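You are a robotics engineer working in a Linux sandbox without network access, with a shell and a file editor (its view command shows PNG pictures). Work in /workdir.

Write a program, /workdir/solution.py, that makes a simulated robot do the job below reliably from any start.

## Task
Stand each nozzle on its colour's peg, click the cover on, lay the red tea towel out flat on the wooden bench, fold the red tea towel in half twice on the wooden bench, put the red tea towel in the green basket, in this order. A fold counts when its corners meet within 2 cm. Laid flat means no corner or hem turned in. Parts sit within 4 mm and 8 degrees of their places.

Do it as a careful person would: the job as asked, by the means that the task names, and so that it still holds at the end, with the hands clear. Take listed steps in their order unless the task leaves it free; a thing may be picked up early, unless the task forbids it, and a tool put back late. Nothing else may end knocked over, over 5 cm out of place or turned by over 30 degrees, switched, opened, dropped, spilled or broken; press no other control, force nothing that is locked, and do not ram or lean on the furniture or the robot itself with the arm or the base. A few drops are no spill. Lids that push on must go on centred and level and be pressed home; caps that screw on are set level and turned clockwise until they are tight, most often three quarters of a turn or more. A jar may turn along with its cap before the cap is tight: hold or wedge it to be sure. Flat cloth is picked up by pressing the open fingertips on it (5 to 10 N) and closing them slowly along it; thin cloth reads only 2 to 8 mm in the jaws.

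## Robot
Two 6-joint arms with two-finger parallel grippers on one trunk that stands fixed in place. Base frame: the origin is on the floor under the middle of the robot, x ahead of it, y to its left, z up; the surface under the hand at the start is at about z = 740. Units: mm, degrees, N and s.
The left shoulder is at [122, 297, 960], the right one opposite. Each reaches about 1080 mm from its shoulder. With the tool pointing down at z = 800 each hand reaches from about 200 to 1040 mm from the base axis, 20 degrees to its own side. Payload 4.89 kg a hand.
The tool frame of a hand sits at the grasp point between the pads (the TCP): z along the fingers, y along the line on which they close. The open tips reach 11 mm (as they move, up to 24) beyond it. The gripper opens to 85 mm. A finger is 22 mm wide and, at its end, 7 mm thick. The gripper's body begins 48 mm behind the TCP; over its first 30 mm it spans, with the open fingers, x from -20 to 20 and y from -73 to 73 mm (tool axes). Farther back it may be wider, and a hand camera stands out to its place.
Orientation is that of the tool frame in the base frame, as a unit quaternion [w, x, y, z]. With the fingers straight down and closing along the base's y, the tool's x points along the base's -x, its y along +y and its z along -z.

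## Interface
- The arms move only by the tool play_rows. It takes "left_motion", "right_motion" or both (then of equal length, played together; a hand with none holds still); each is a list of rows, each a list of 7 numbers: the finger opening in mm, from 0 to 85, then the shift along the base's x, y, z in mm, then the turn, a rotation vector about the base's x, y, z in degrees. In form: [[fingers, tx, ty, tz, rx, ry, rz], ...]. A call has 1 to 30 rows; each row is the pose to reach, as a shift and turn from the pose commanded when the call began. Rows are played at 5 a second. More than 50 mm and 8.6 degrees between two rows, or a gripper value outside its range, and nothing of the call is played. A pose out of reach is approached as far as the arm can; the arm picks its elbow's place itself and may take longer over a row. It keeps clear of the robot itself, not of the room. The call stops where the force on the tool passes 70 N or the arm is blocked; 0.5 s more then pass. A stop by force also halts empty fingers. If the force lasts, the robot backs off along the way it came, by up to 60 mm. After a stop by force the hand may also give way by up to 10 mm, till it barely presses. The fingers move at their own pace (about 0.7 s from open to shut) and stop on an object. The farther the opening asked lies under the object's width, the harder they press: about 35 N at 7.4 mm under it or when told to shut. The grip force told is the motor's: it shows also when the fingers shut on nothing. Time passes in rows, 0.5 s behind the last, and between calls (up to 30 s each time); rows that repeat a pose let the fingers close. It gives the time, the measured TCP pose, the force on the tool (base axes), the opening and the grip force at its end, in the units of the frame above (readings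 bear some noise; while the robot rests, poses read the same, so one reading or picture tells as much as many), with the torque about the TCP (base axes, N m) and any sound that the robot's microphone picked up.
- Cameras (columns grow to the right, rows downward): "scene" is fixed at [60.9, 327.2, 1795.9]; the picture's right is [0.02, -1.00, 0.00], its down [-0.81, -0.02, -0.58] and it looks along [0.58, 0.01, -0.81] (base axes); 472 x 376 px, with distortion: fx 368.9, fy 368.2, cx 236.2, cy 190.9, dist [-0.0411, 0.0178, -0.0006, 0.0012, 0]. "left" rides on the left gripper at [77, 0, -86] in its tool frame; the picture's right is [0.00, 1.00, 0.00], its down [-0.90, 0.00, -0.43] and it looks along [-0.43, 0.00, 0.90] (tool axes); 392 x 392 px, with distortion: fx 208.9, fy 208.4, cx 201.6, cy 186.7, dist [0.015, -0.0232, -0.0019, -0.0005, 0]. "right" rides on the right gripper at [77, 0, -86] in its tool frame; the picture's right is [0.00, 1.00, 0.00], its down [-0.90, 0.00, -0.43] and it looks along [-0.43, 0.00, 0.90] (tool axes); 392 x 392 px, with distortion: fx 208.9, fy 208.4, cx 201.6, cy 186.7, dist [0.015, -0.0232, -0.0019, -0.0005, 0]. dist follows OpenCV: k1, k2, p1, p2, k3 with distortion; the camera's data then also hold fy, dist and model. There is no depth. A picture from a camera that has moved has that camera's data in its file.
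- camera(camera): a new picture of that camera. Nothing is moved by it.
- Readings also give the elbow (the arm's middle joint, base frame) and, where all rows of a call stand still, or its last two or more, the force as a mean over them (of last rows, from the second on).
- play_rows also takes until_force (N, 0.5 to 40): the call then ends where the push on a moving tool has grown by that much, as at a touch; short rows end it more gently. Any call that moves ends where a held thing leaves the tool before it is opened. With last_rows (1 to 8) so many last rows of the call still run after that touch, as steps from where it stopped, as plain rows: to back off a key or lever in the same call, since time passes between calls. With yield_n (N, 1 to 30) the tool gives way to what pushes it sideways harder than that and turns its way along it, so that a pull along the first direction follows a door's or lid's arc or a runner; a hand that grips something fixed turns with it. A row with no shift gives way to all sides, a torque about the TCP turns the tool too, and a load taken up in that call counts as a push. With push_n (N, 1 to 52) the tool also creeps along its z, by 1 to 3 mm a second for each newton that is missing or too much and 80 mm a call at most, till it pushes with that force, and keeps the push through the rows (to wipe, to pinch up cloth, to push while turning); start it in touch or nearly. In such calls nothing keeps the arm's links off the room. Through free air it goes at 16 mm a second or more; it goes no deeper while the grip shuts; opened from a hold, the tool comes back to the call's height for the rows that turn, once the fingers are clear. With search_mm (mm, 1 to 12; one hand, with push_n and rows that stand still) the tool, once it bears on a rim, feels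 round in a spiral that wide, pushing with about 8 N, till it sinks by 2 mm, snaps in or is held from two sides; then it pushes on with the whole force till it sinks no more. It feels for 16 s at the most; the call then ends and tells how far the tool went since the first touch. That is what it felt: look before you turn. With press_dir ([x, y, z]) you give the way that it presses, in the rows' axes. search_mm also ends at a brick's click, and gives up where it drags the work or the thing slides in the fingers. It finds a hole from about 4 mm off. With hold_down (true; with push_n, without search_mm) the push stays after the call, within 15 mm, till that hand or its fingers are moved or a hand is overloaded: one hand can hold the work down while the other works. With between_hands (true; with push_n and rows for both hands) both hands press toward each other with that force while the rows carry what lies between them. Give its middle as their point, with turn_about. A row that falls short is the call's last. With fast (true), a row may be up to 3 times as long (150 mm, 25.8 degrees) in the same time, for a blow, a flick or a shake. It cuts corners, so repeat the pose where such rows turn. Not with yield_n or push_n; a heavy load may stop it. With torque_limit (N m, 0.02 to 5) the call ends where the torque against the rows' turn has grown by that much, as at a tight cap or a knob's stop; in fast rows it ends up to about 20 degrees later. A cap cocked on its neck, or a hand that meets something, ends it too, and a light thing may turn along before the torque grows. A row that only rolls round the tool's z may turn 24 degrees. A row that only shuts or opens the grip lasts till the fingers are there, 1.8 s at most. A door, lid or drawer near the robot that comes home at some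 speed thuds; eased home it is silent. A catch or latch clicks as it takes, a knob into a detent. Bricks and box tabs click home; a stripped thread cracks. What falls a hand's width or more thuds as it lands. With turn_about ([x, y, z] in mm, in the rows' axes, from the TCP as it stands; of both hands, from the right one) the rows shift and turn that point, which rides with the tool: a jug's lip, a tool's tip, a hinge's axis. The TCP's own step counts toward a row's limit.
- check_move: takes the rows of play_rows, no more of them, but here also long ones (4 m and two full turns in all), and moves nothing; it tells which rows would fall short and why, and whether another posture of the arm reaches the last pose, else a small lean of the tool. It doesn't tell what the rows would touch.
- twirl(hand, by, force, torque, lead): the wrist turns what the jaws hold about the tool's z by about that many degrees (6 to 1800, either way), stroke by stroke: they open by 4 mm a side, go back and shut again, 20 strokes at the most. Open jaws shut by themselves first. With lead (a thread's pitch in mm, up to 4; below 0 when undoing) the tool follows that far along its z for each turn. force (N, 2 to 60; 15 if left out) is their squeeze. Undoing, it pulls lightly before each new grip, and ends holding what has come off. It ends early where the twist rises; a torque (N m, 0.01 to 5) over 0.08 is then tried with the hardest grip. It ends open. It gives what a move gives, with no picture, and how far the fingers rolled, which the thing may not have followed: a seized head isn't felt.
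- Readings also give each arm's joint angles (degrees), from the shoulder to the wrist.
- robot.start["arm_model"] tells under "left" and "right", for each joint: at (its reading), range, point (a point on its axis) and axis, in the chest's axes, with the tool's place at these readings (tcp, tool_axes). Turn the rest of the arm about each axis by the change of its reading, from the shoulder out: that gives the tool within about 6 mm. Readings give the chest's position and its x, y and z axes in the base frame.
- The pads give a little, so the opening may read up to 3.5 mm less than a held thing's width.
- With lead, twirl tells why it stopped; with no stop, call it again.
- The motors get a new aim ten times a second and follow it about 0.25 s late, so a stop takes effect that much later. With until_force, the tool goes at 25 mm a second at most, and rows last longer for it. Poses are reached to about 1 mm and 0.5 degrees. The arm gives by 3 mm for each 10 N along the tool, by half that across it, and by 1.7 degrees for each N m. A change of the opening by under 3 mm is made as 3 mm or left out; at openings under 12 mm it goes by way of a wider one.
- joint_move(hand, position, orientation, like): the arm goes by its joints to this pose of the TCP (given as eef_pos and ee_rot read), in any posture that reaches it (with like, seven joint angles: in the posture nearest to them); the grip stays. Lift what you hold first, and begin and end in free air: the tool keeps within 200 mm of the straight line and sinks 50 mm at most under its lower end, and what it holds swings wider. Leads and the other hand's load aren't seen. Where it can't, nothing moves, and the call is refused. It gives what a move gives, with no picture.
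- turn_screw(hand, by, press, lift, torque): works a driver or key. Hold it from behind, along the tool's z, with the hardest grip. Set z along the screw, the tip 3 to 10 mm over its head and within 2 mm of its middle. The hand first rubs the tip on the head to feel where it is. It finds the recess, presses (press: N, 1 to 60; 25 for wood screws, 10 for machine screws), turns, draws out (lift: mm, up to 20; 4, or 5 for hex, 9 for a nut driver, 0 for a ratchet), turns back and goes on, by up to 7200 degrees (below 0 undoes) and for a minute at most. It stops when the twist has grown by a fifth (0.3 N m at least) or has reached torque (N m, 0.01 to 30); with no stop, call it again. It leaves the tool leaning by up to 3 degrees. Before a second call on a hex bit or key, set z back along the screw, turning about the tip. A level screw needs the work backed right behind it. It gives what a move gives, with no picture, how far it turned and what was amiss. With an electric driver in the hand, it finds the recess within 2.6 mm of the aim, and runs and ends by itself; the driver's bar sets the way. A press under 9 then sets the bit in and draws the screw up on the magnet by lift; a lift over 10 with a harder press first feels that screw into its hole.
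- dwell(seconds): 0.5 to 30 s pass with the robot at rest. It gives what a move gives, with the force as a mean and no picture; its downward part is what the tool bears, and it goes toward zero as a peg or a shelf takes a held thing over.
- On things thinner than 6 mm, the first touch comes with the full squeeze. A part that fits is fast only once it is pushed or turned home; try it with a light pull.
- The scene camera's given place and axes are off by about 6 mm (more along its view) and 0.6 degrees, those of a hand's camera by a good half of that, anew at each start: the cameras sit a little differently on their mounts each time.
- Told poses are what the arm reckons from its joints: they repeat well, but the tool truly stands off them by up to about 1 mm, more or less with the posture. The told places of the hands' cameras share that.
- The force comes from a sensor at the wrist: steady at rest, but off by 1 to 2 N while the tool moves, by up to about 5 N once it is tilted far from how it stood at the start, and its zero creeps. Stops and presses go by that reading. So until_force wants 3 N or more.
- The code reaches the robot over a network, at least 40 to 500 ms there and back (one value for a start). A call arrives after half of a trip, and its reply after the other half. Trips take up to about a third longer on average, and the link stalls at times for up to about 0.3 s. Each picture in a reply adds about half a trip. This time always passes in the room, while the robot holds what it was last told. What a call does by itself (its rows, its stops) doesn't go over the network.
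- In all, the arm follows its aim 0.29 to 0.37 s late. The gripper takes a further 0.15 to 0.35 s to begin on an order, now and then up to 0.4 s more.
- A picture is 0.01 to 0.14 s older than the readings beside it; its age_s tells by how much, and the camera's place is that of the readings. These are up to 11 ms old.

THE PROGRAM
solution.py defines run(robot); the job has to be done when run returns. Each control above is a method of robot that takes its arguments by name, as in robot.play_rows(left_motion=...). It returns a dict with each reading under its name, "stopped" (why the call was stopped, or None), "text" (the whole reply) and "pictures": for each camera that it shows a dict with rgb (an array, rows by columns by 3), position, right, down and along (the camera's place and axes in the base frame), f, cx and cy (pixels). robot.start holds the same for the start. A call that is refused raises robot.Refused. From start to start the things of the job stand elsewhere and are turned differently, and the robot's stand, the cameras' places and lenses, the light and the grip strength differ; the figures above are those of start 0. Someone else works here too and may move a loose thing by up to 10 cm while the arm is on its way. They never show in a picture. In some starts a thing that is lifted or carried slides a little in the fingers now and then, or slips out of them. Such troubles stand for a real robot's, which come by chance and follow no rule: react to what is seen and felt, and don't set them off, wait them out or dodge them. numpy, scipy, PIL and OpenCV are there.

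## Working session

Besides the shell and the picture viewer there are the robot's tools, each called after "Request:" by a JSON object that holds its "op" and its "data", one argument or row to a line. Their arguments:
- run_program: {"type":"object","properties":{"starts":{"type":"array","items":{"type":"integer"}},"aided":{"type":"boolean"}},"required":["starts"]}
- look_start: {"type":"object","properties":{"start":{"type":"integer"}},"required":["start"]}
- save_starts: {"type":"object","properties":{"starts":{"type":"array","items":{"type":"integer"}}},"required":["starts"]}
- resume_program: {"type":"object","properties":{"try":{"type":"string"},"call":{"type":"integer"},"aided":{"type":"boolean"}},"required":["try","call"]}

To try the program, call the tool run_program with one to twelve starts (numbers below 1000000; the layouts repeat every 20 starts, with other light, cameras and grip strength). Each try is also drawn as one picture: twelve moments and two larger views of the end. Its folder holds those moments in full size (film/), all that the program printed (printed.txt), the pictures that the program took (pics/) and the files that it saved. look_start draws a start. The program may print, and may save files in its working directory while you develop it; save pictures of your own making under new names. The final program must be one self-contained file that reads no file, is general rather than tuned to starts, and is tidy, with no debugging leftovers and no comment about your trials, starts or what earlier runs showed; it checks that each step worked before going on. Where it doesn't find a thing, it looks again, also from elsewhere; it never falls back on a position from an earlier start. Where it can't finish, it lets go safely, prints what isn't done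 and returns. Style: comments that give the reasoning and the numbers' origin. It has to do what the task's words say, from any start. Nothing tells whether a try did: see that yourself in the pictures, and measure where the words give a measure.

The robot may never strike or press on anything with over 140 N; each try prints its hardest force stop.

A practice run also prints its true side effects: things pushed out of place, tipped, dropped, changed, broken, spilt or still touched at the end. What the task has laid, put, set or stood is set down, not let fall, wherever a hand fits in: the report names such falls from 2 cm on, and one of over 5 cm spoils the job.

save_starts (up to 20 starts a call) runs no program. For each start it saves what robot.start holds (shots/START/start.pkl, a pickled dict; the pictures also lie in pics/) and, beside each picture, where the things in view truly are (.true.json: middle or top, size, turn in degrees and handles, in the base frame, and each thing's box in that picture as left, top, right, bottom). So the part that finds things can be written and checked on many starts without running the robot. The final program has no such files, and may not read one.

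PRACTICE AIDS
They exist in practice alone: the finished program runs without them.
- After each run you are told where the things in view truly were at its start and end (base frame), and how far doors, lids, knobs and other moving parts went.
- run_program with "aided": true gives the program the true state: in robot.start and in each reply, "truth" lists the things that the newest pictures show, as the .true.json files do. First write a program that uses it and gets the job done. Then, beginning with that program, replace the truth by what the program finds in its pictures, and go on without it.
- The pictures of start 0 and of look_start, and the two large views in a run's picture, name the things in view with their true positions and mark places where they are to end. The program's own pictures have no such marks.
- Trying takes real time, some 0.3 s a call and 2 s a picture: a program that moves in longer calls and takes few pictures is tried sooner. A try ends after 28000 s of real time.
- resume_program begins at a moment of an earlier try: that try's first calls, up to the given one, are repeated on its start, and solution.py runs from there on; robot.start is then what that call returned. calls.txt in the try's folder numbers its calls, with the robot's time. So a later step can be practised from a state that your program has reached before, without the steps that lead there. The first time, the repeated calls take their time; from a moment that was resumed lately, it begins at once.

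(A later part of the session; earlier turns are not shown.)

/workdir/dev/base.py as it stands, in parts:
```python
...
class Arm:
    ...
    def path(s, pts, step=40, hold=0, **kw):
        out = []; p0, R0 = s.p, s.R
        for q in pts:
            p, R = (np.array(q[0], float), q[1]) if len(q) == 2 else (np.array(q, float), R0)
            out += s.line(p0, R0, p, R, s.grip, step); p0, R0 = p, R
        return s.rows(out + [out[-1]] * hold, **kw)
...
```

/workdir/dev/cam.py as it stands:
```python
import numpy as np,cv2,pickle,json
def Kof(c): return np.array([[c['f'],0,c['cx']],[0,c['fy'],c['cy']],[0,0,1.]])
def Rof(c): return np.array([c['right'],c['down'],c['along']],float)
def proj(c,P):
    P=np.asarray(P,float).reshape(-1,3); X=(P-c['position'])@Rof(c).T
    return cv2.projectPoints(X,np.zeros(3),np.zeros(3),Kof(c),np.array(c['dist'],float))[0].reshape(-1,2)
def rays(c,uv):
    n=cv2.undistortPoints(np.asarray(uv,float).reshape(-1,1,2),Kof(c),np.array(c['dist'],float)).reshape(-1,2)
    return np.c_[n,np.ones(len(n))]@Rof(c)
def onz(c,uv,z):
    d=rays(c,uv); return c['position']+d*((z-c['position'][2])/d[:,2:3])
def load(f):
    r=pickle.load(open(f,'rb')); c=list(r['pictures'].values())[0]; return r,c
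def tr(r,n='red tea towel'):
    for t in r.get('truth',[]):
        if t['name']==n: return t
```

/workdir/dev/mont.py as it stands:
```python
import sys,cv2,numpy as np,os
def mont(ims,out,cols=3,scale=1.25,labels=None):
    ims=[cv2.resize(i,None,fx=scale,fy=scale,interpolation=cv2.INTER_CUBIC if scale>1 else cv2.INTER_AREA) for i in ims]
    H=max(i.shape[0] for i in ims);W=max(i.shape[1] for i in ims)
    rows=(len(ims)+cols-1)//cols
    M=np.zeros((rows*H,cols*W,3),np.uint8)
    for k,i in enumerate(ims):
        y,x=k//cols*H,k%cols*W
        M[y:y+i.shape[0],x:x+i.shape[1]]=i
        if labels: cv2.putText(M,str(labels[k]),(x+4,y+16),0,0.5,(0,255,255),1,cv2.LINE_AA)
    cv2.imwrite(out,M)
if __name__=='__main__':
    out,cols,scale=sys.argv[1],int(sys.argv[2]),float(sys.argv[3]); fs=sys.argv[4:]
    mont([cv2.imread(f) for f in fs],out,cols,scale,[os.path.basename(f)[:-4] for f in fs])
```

View /workdir/tmp/a.png

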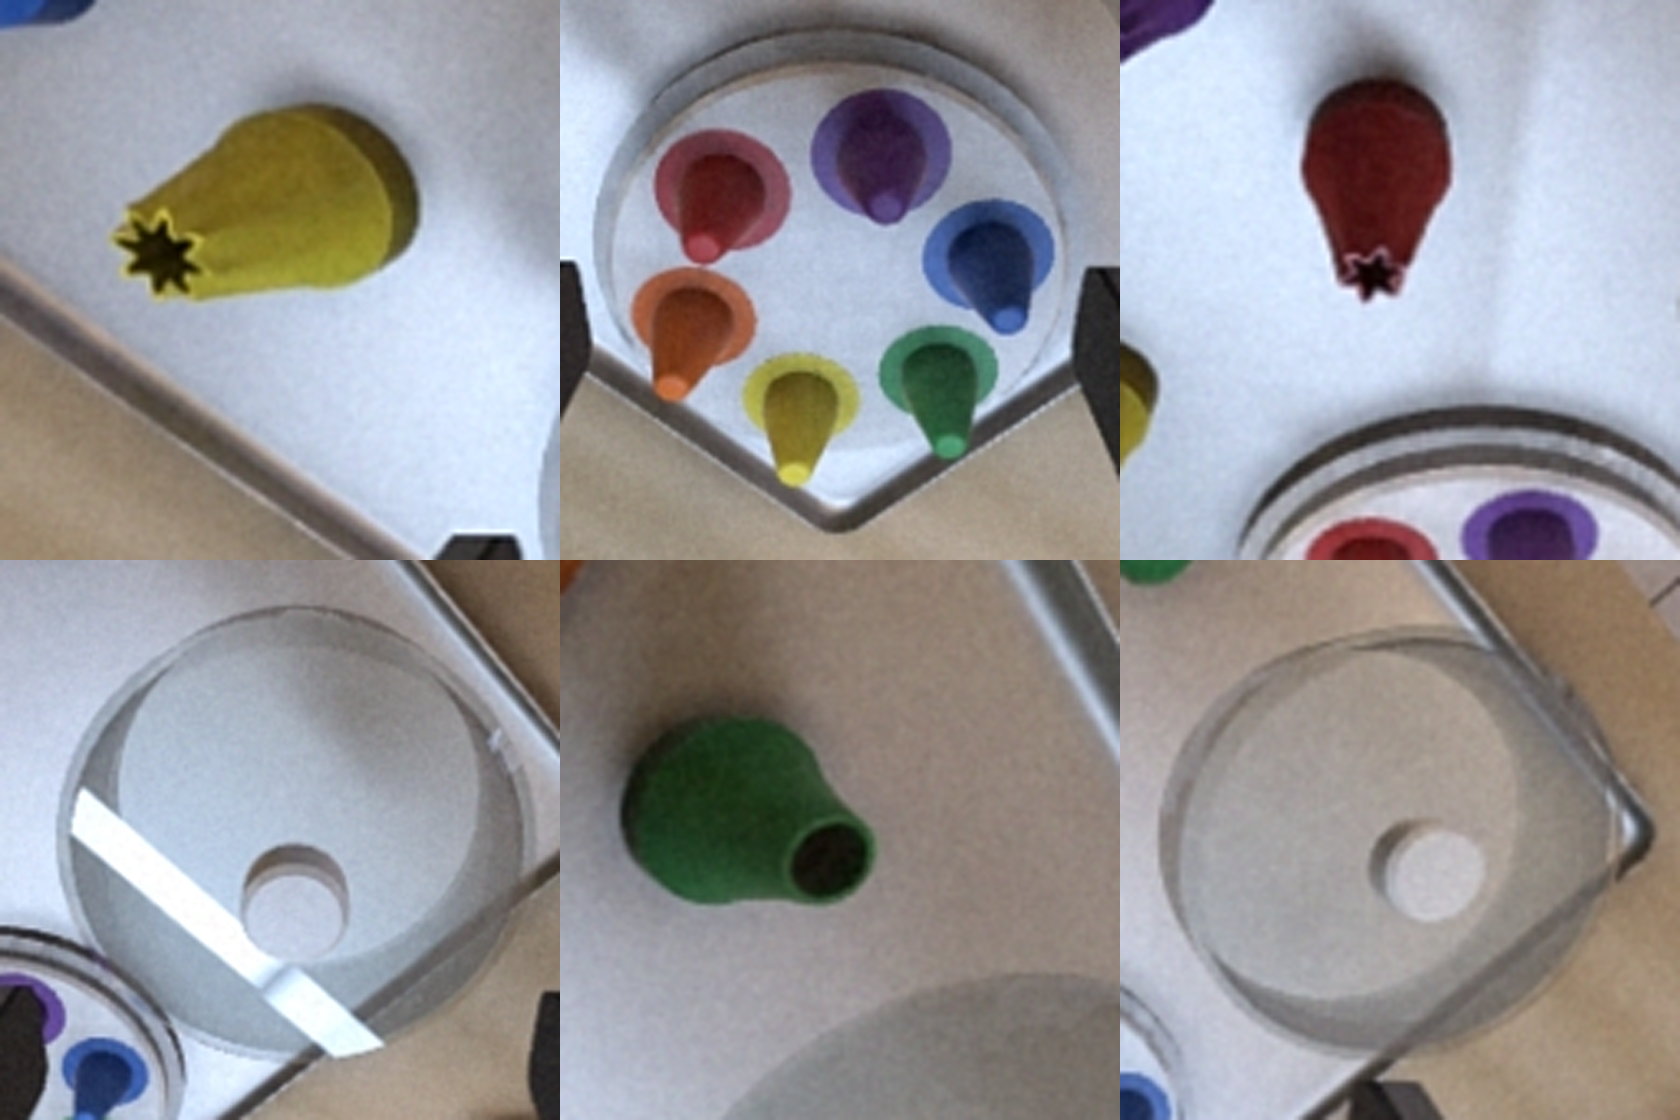

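```bash
cd /workdir; cat >> dev/cam.py <<'E'
def loadpic(f):
    c=json.load(open(f.replace('.png','.json'))); c['rgb']=cv2.imread(f)[:,:,::-1].copy(); c['position']=np.array(c['position']); return c
def circ(x,y,z,r,n=72):
    t=np.linspace(0,2*np.pi,n,endpoint=False); return np.c_[x+r*np.cos(t),y+r*np.sin(t),np.full(n,z)]
E
python3 - <<'E'
import sys; sys.path.insert(0,'dev')
from cam import *
from scipy.optimize import least_squares
np.set_printoptions(precision=1,suppress=True)
C={k:loadpic(f'runs/003_start0/pics/{k}_left.png') for k in ['002','005','007','011','014']}
def tri(obs):
    A=np.zeros((3,3));b=np.zeros(3)
    for k,uv in obs:
        d=rays(C[k],[uv])[0]; d/=np.linalg.norm(d); M=np.eye(3)-np.outer(d,d); A+=M; b+=M@C[k]['position']
    return np.linalg.solve(A,b)
def z(k,x,y,w,u,v): return (k,(x+(u+.5)*w/560-.5,y+(v+.5)*w/560-.5))
# discs in 007 (crop 115,135,170)
d7={'red':(722-560,189),'pur':(881-560,155),'blu':(988-560,254),'gre':(938-560,371),'yel':(801-560,399),'ora':(695-560,316)}
t7={'red':(704-560,246),'pur':(885-560,207),'blu':(1008-560,319),'gre':(948-560,446),'yel':(795-560,474),'ora':(673-560,388)}
d5={'red':(841,205),'pur':(905,188),'blu':(949,236),'gre':(931,296),'yel':(870,312),'ora':(826,268)}
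P=[]
for n in d7:
    p=tri([z('007',115,135,170,*d7[n]),('005',((d5[n][0]-588+.5)/1.5-.5,(d5[n][1]+.5)/1.5-.5))]);P.append(p); print(n,p, onz(C['007'],[z('007',115,135,170,*t7[n])[1]],786))
P=np.array(P); print(P.mean(0), np.linalg.norm(P[:,:2]-P.mean(0)[:2],axis=1), np.degrees(np.arctan2(*(P[:,1::-1]-P.mean(0)[1::-1]).T)))
print('knob',tri([z('014',110,85,170,295,915-560),z('002',220,95,130,1435-1120,875-560)]))
ims=[]
def ov(k,x,y,w,cs):
    im=cv2.resize(C[k]['rgb'][y:y+w,x:x+w,::-1],(800,800),interpolation=cv2.INTER_CUBIC)
    for c in cs:
        uv=(proj(C[k],circ(*c))-[x,y]+.5)*800/w-.5
        for q in uv: cv2.circle(im,tuple(int(v) for v in q),1,(0,255,0),-1)
    ims.append(im)
cx,cy=P.mean(0)[:2]
ov('007',115,135,170,[(cx,cy,744,65),(cx,cy,749,65),(cx,cy,757,60)]+[(*p[:2],757,17) for p in P]+[(*p[:2],757,11) for p in P])
ov('014',110,85,170,[(504+cx-614,334+cy-224,*q) for q in [(744,65),(809,65),(809,12),(825,12)]])
ov('007',0,90,130,[(544+cx-614,130+cy-224,*q) for q in [(744,15.5),(752,15.5),(788,7)]])
ov('011',160,250,150,[(cx,cy,744,65),(cx,cy,749,65),(cx,cy,757,60)])
ims[-1]=cv2.resize(ims[-1],(800,800))
cv2.imwrite('tmp/a.png',np.vstack([np.hstack(ims[:2]),np.hstack(ims[2:])]))
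E
```

```text
red [582.5 194.3 759.9] [[582.3 194.7 786. ]]
pur [573.  232.1 761.5] [[573.3 231.4 786. ]]
blu [601.1 259.4 759.7] [[601.  258.6 786. ]]
gre [638.7 249.1 759.9] [[638.6 248.  786. ]]
yel [649.2 210.8 759.4] [[647.9 211.  786. ]]
ora [620.7 183.7 758.8] [[620.2 184.2 786. ]]
[610.8 221.6 759.9] [39.4 39.3 39.1 39.1 39.8 39.1] [-136.1  164.4  104.5   44.7  -15.7  -75.4]
knob [502.2 332.8 821.6]
```

View /workdir/tmp/a.png

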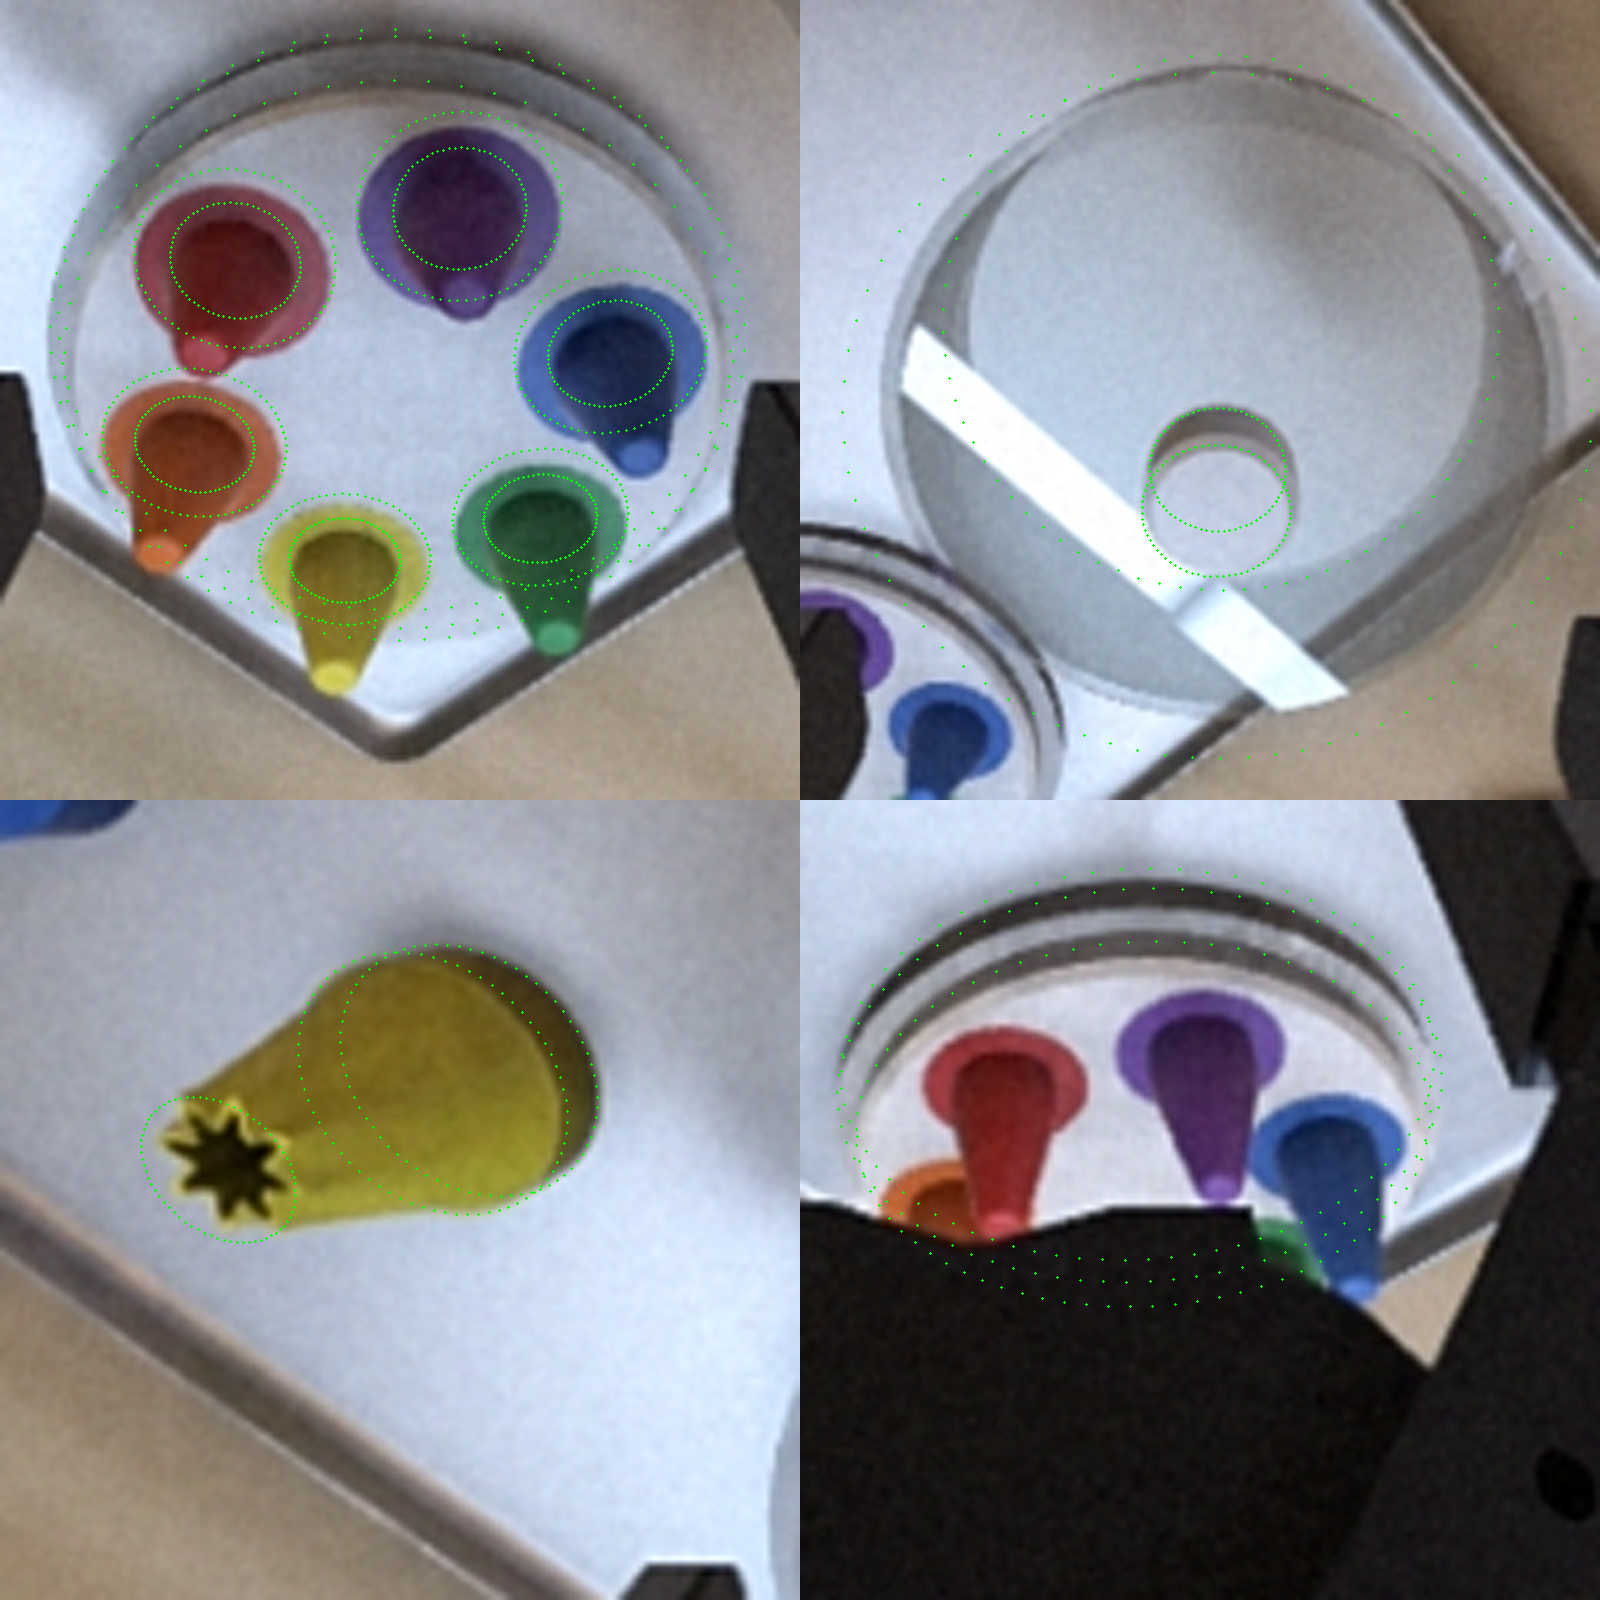

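```bash
cd /workdir; python3 - <<'E'
import sys; sys.path.insert(0,'dev')
from cam import *
np.set_printoptions(precision=2,suppress=True,linewidth=200)
S2=np.sqrt(.5)
out={}
for s in range(20):
  T={}
  for cam in ['left','right','scene']:
    for t in json.load(open(f'shots/{s}/pics/000_{cam}.true.json'))['things']: T[t['name']]=t
  c0=np.array(T['wooden bench']['top'][:2])
  for cam in ['left','right']:
    c=loadpic(f'shots/{s}/pics/000_{cam}.png'); hsv=cv2.cvtColor(cv2.GaussianBlur(c['rgb'],(0,0),1).astype(np.float32)/255,cv2.COLOR_RGB2HSV)
    pts={n.split()[0]:np.array(T[n]['centre'])-[0,0,8] for n in T if 'piping' in n}
    for n,(a,b) in {'wood1':(-150,-330),'wood2':(-140,-60),'wood3':(-530,-200),'tray':(-350,-150),'floor':(-200,-500)}.items(): pts[n]=np.r_[c0+np.array([a+b,a-b])*S2,740]
    for n,p in pts.items():
        u,v=proj(c,p)[0]
        if 5<u<387 and 5<v<205: out.setdefault(n,[]).append(hsv[int(v+.5),int(u+.5)])
for n,v in out.items():
    v=np.array(v); 
    if n in('red','floor'): v[:,0]=(v[:,0]+180)%360-180
    print(n,len(v),'H',np.percentile(v[:,0],[0,10,50,90,100]),'S',np.percentile(v[:,1],[0,10,50,90,100]),'V',np.percentile(v[:,2],[0,50,100]))
E
python3 dev/mont.py tmp/b.png 5 0.8 shots/{0,1,2,3,4,5,6,7,8,9,10,11,12,13,14,15,16,17,18,19}/pics/000_right.png
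python3 - <<'E'
import pickle,numpy as np
for s in range(20):
    r=pickle.load(open(f'/workdir/shots/{s}/start.pkl','rb')); print(s,r['left_eef_pos'],r['right_eef_pos'],r['left_joint angles'], r['chest position'])
E
```

```text
red 31 H [-3.33 -0.55  1.57  3.33  4.29] S [0.65 0.71 0.76 0.79 0.82] V [0.42 0.55 0.7 ]
orange 15 H [15.4  18.11 21.57 22.29 23.36] S [0.61 0.78 0.84 0.86 0.87] V [0.52 0.69 0.74]
yellow 31 H [42.05 43.38 46.87 49.19 51.7 ] S [0.66 0.73 0.76 0.8  0.85] V [0.47 0.65 0.77]
green 19 H [120.   125.06 131.74 137.76 138.46] S [0.49 0.5  0.53 0.57 0.59] V [0.33 0.39 0.48]
blue 27 H [215.82 216.96 219.23 221.   222.35] S [0.48 0.52 0.61 0.67 0.7 ] V [0.3  0.44 0.58]
purple 29 H [268.06 272.5  282.   292.44 313.71] S [0.48 0.51 0.53 0.58 0.6 ] V [0.27 0.38 0.5 ]
wood1 19 H [26.09 26.67 30.   34.99 36.  ] S [0.16 0.19 0.28 0.33 0.4 ] V [0.53 0.6  0.71]
tray 36 H [  3.53  11.7   27.08 227.05 280.  ] S [0.01 0.02 0.11 0.25 0.32] V [0.54 0.76 1.  ]
floor 21 H [-40.    10.    19.29  26.67  31.76] S [0.06 0.08 0.18 0.2  0.3 ] V [0.41 0.64 0.83]
wood2 4 H [28.52 29.24 31.7  33.16 33.44] S [0.21 0.24 0.31 0.31 0.31] V [0.61 0.69 0.77]
wood3 16 H [25.56 27.75 29.81 32.5  33.68] S [0.28 0.3  0.37 0.41 0.43] V [0.51 0.63 0.83]
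0 [449.8, 466.8, 1063.6] [596.0, -105.7, 1038.3] [-26.8, -16.2, 0.0, 115.4, 99.2, 90.0, -26.8] [-0.1, 0.1, 960.0]
1 [644.5, 433.4, 1049.4] [557.0, -63.1, 1085.2] [-14.6, 11.7, 0.0, 90.9, 102.7, 90.0, -14.6] [0.0, 0.2, 959.9]
2 [359.7, 526.8, 991.1] [466.3, 82.8, 1014.7] [-44.5, -26.2, 0.0, 132.2, 105.9, 90.0, -44.5] [-0.1, -0.0, 960.0]
3 [569.9, 562.3, 1093.4] [558.4, -51.8, 1005.3] [-30.2, 3.1, 0.0, 94.0, 97.1, 90.0, -30.2] [-0.2, -0.0, 959.9]
4 [493.1, 481.7, 1011.9] [560.3, -12.8, 1023.0] [-26.0, -7.3, 0.0, 116.3, 109.0, 90.0, -26.0] [0.0, 0.0, 960.0]
5 [623.2, 378.1, 1015.4] [613.1, -184.4, 1085.8] [-9.5, 10.3, 0.0, 97.7, 107.9, 90.0, -9.5] [-0.1, -0.1, 960.0]
6 [552.5, 406.8, 1086.1] [559.6, -31.8, 1076.2] [-14.2, -1.9, 0.0, 100.2, 98.3, 90.0, -14.3] [0.1, 0.1, 960.0]
7 [601.6, 465.3, 1013.2] [553.3, -92.4, 1030.9] [-19.1, 7.5, 0.0, 101.3, 108.8, 90.0, -19.1] [0.0, -0.2, 960.0]
8 [468.7, 379.1, 1006.0] [553.1, -89.0, 1060.9] [-13.4, -11.1, 0.0, 120.4, 109.3, 90.0, -13.4] [0.1, -0.1, 960.1]
9 [563.4, 420.4, 1031.4] [600.6, -99.3, 1029.4] [-15.5, 1.3, 0.0, 105.2, 106.5, 90.0, -15.5] [-0.0, -0.1, 960.0]
10 [530.7, 408.3, 1033.1] [555.1, -78.0, 1009.7] [-15.1, -3.4, 0.0, 109.6, 106.2, 90.0, -15.1] [-0.0, -0.0, 959.9]
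11 [480.9, 400.6, 1082.0] [557.1, -60.7, 1067.6] [-15.9, -12.2, 0.0, 109.7, 97.6, 90.0, -15.9] [0.0, -0.2, 960.2]
12 [470.5, 443.9, 989.4] [556.8, -64.0, 1062.7] [-22.4, -10.1, 0.0, 122.1, 112.1, 90.0, -22.3] [0.0, -0.1, 959.9]
13 [491.9, 549.0, 1073.4] [560.2, -14.3, 986.3] [-33.9, -7.6, 0.0, 107.3, 99.7, 90.0, -33.9] [0.0, -0.1, 960.0]
14 [617.1, 439.6, 1047.1] [556.7, -64.8, 1002.6] [-15.9, 8.1, 0.0, 95.4, 103.6, 90.0, -15.9] [-0.1, -0.1, 960.0]
15 [564.8, 462.7, 1002.6] [559.5, -33.6, 1034.9] [-20.1, 3.0, 0.0, 107.9, 111.0, 90.0, -20.2] [0.0, -0.0, 959.9]
16 [483.1, 572.1, 1070.3] [559.0, -38.9, 1050.7] [-37.0, -7.8, 0.0, 107.9, 100.4, 90.2, -36.9] [-0.0, 0.1, 959.9]
17 [589.2, 457.7, 1038.6] [608.1, -106.4, 1011.6] [-18.7, 4.7, 0.0, 100.5, 105.3, 90.0, -18.7] [0.0, -0.0, 960.1]
18 [454.6, 429.5, 996.1] [557.5, -57.0, 1058.9] [-21.2, -13.1, 0.0, 123.4, 110.3, 90.0, -21.2] [0.1, 0.1, 960.1]
19 [491.2, 354.3, 1085.4] [677.6, -192.4, 1019.3] [-9.2, -9.9, 0.0, 107.4, 97.5, 90.0, -9.2] [-0.2, -0.2, 960.1]
```

View /workdir/tmp/b.png

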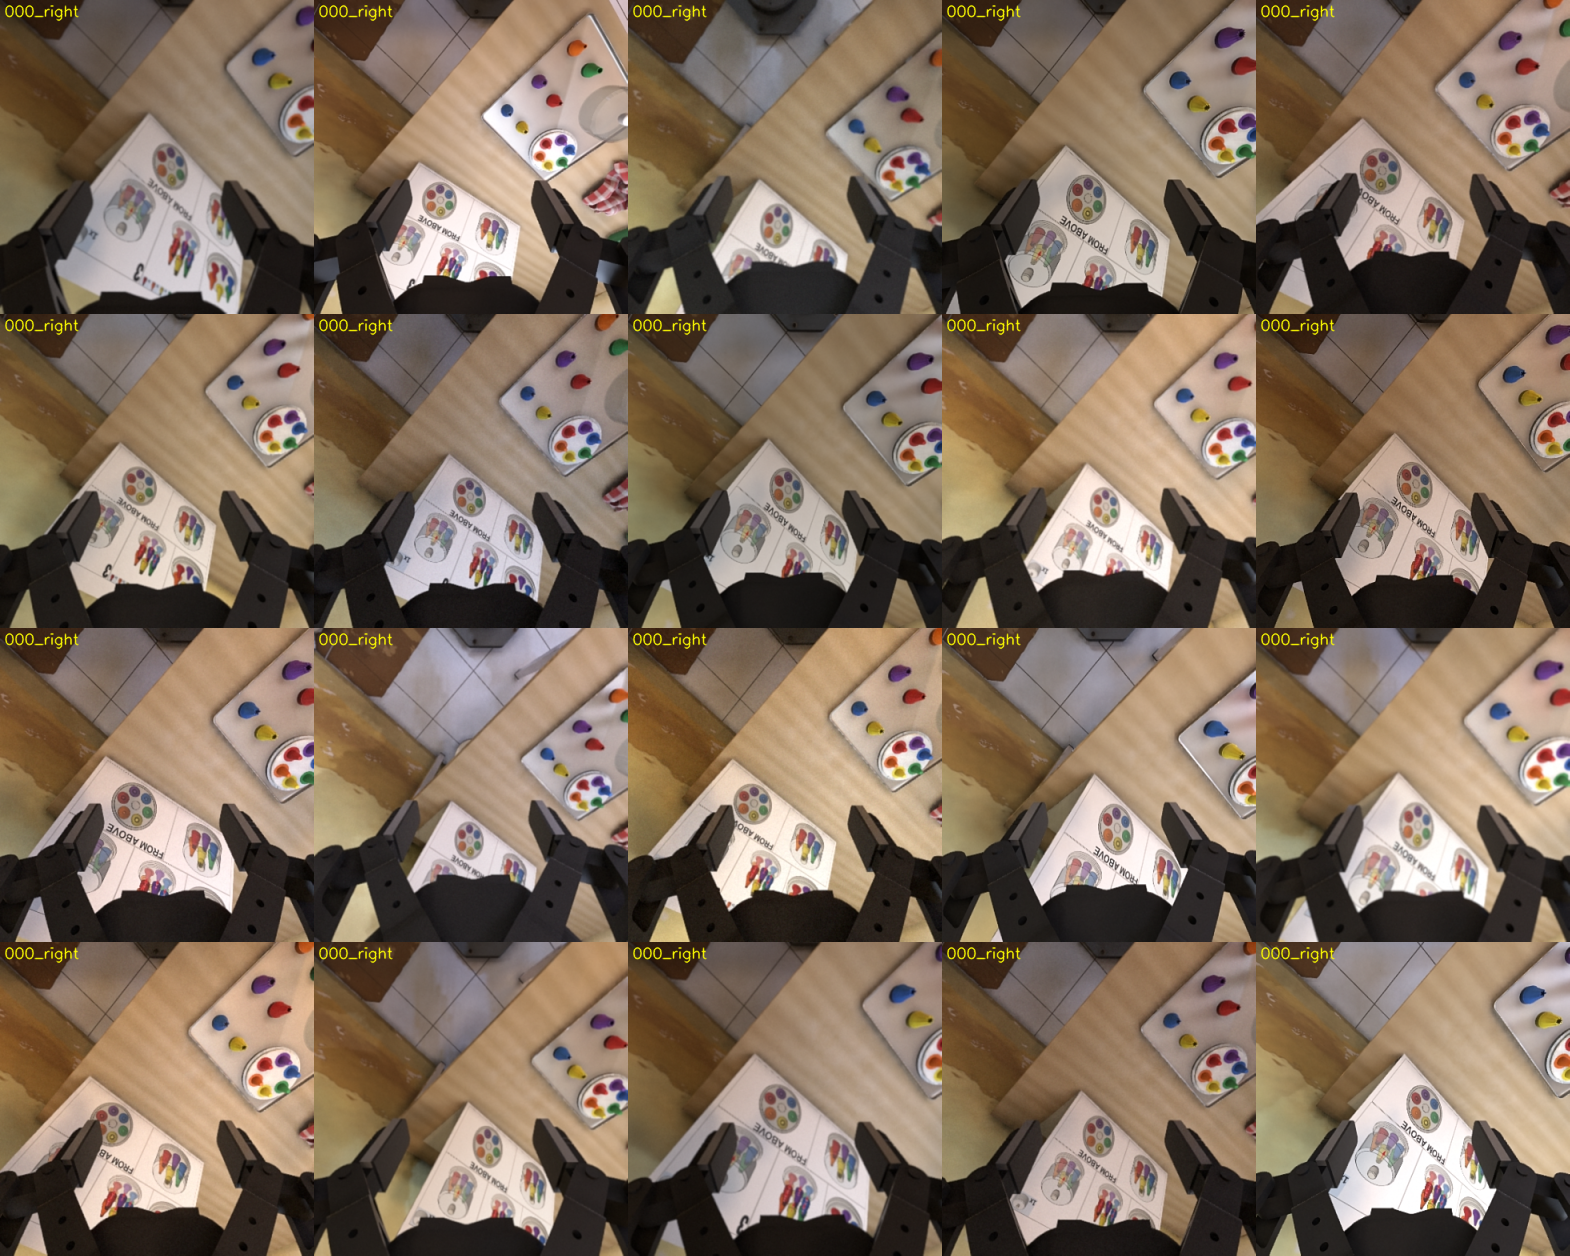

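```bash
cd /workdir; head -c 2500 runs/003_start0/printed.txt; echo; grep -h "err" runs/011_start3/printed.txt | cut -c1-150 | head -8; head -30 runs/011_start3/calls.txt | cut -c1-200; python3 -c "
import pickle
r=pickle.load(open('shots/0/start.pkl','rb')); print(r.keys()); print([(j['at'],j['range']) for j in r['arm_model']['left']['joints']] if 'joints' in r['arm_model']['left'] else r['arm_model']['left'])"
```

```text
/workdir/runs/003_start0 ['.link', 'solution.py', 'printed.txt', 'pics'] ['Refused', 'start']
['red piping nozzle', 'orange piping nozzle', 'yellow piping nozzle', 'green piping nozzle', 'blue piping nozzle', 'purple piping nozzle', 'case cover', 'red tea towel', 'wooden bench', 'towel basket', 'nozzle leaflet', 'nozzle tray', 'nozzle case']
clock: 2.4
left_eef_pos: [519.4, 229.7, 959.4]
left_ee_rot: [-0.087, 0.001, 0.996, -0.001]
left_force: [-0.4, 0.4, -0.1]
left_moment: [-0.05, -0.03, 0.0]
left_finger_gap: 85.0
left_gripper_force: 0.0
left_joint angles: [6.3, 8.8, 0.0, 106.1, 104.9, 88.8, 6.1]
left_elbow: [123.9, 406.0, 1379.9]
right_eef_pos: [596.0, -106.0, 1038.2]
right_ee_rot: [0.001, 0.002, 1.0, 0.0]
right_force: [-0.7, -0.4, 0.1]
right_moment: [0.06, -0.09, 0.0]
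right_finger_gap: 85.0
right_gripper_force: 0.1
right_joint angles: [17.9, 17.0, 0.0, 85.8, 102.8, 90.0, 18.1]
right_elbow: [176.0, -375.1, 1365.9]
left joints allow a turn about the tool's z of: [180.0, -160.0]
chest position: [-0.1, 0.1, 960.0]
chest axes: [[1.0, -0.0001, 0.0], [0.0001, 1.0, 0.0], [0.0, 0.0, 1.0]] dict_keys(['stopped', 'text', 'clock', 'left_eef_pos', 'left_ee_rot', 'left_force', 'left_moment', 'left_finger_gap', 'left_gripper_force', 'left_joint angles', 'left_elbow', 'right_eef_pos', 'right_ee_rot', 'right_force', 'right_moment', 'right_finger_gap', 'right_gripper_force', 'right_joint angles', 'right_elbow', "left joints allow a turn about the tool's z of", 'chest position', 'chest axes', 'truth', 'pictures']) dict_keys([]) 2.0837788581848145
 t 2.4 pos [519.4 229.7 959.4] err [-0.6 -0.3 -0.6] F [-0.4  0.4 -0.1] gap 85.0 0.0 q [6.3, 8.8, 0.0, 106.1, 104.9, 88.8, 6.1]
taken 2.9083049297332764
 t 5.0 pos [643.6 223.4 849.5] err [-0.4 -0.6 -0.5] F [-0.2  0.7  0.2] gap 85.0 0.1 q [5.5, 33.2, 0.0, 88.6, 106.9, 88.8, 5.3]
 t 7.0 pos [583.6 223.2 820.2] err [-0.4 -0.8  0.2] F [ 0.2 -0.1  0. ] gap 85.0 0.1 q [6.7, 24.2, 0.0, 112.5, 136.8, 90.0, 6.6]
 t 10.7 pos [456.3 196.8 820.3] err [-0.7 -0.2  0.3] F [0.3 0.6 0.7] gap 85.0 0.0 q [12.2, 13.2, 0.0, 129.5, 142.6, 90.0, 12.1]
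 t 14.5 pos [503.5 334.3 879.9] err [-0.5  0.3 -0.1] F [-0.1 -0.1  0.3] gap 85.0 0.2 q [-6.4, 5.3, 0.0, 126.5, 131.7, 89.9, -6.5]
 t 17.7 pos [760.4 460.2 899.1] err [-0.6  0.2 -0.9] F [-0.5  0.1 -0.5] gap 85.0 0.0 q [-13.2, 41.7, 0.0, 66.0, 92.9, 93.2, -12.9]
16.230209827423096

pinch t 11.3 pos [822.5 443.3 766.8] err [0. 0. 0.] F [-1.2  0.6  7.9] gap 2.8 31.6 q [-11.9, 50.6, 0.0, 73.7, 124.0, 89.8, 66.0]
laid t 14.9 pos [999.1 368.1 769.6] err [-0.6 -0.6 -0.7] F [ 0.  -1.2  3.4] gap 2.8 31.4 q [-5.1, 68.4, 0.0, 44.1, 131.6, 89.7, 0.0]
pinch t 34.1 pos [733.4 482.6 765.2] err [0. 0. 0.] F [-1.3 -0.2  7. ] gap 0.0 7.9 q [-16.7, 41.2, 0.0, 93.0, 134.7, 90.2, 73.4]
laid t 36.9 pos [545.6 468.2 766.2] err [-0.7 -0.2 -1.8] F [ 0.2 -0.2  0.1] gap 0.0 7.5 q [-21.6, 24.1, 0.0, 125.8, 149.8, 90.0, 68.5]
pinch t 56.2 pos [916.7 329.2 768.5] err [0. 0. 0.] F [0.7 1.3 7.1] gap 8.4 5.9 q [-2.8, 64.2, 0.0, 45.8, 110.1, 90.5, 11.5]
laid t 59.0 pos [825.8 187.8 769.4] err [-0.6 -0.6  1.4] F [-2.1  1.   9.2] gap 2.8 27.1 q [7.2, 55.0, 0.0, 64.5, 119.4, 90.0, 21.5]
pinch t 79.9 pos [879.3 510.2 766.6] err [0. 0. 0.] F [ 0.  -0.2  6.9] gap 8.4 4.7 q [-15.7, 58.4, 0.0, 58.1, 116.5, 89.8, 6.8]
laid t 83.0 pos [727.1 649.5 766.6] err [-0.3  0.  -1.4] F [1.  0.1 2.3] gap 2.0 19.4 q [-30.0, 44.2, 0.0, 86.4, 130.4, 90.0, -7.5]
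1 2.4 s play_rows
2 2.8 s camera
3 6.6 s play_rows
4 11.3 s play_rows
5 14.9 s play_rows
6 18.5 s play_rows
7 21.2 s play_rows
8 21.6 s camera
9 25.5 s play_rows
10 34.1 s play_rows
11 36.9 s play_rows
12 40.2 s play_rows
13 43.0 s play_rows
14 43.5 s camera
15 47.5 s play_rows
16 56.2 s play_rows
17 59.0 s play_rows
18 63.7 s play_rows
19 66.6 s play_rows
20 67.0 s camera
21 71.2 s play_rows
22 79.9 s play_rows
23 83.0 s play_rows
24 87.2 s play_rows
25 89.8 s play_rows
26 90.2 s camera
27 94.3 s play_rows
28 98.4 s play_rows
29 100.3 s play_rows
30 103.6 s play_rows
dict_keys(['stopped', 'text', 'clock', 'left_eef_pos', 'left_ee_rot', 'left_force', 'left_moment', 'left_finger_gap', 'left_gripper_force', 'left_joint angles', 'left_elbow', 'right_eef_pos', 'right_ee_rot', 'right_force', 'right_moment', 'right_finger_gap', 'right_gripper_force', 'right_joint angles', 'right_elbow', 'chest position', 'chest axes', 'pictures', 'arm_model'])
{'at': [-26.77, -16.16, 0.0, 115.37, 99.23, 90.03, -26.81], 'range': [[-170.0, 170.0], [-95.0, 112.0], [0.0, 0.0], [2.0, 164.0], [-66.0, 273.0], [-170.0, 170.0], [-175.0, 175.0]], 'point': [[60.0, 420.0, 0.0], [122.2, 296.8, 0.0], [122.2, 296.8, 0.0], [-42.4, 360.5, 408.2], [303.0, 534.8, 345.5], [360.3, 421.4, 345.5], [449.5, 466.5, 245.5]], 'axis': [[0.0, 0.0, -1.0], [-0.4505, 0.8928, 0.0], [0.0, 0.0, 0.0], [-0.4505, 0.8928, 0.0], [0.4505, -0.8928, 0.0], [0.8928, 0.4505, 0.0003], [-0.0001, -0.0005, 1.0]], 'slides': [False, False, False, False, False, False, False], 'tcp': [449.6, 466.6, 103.5], 'tool_axes': [[-1.0, 0.0006, -0.0001], [0.0006, 1.0, 0.0006], [0.0001, 0.0005, -1.0]]}
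```

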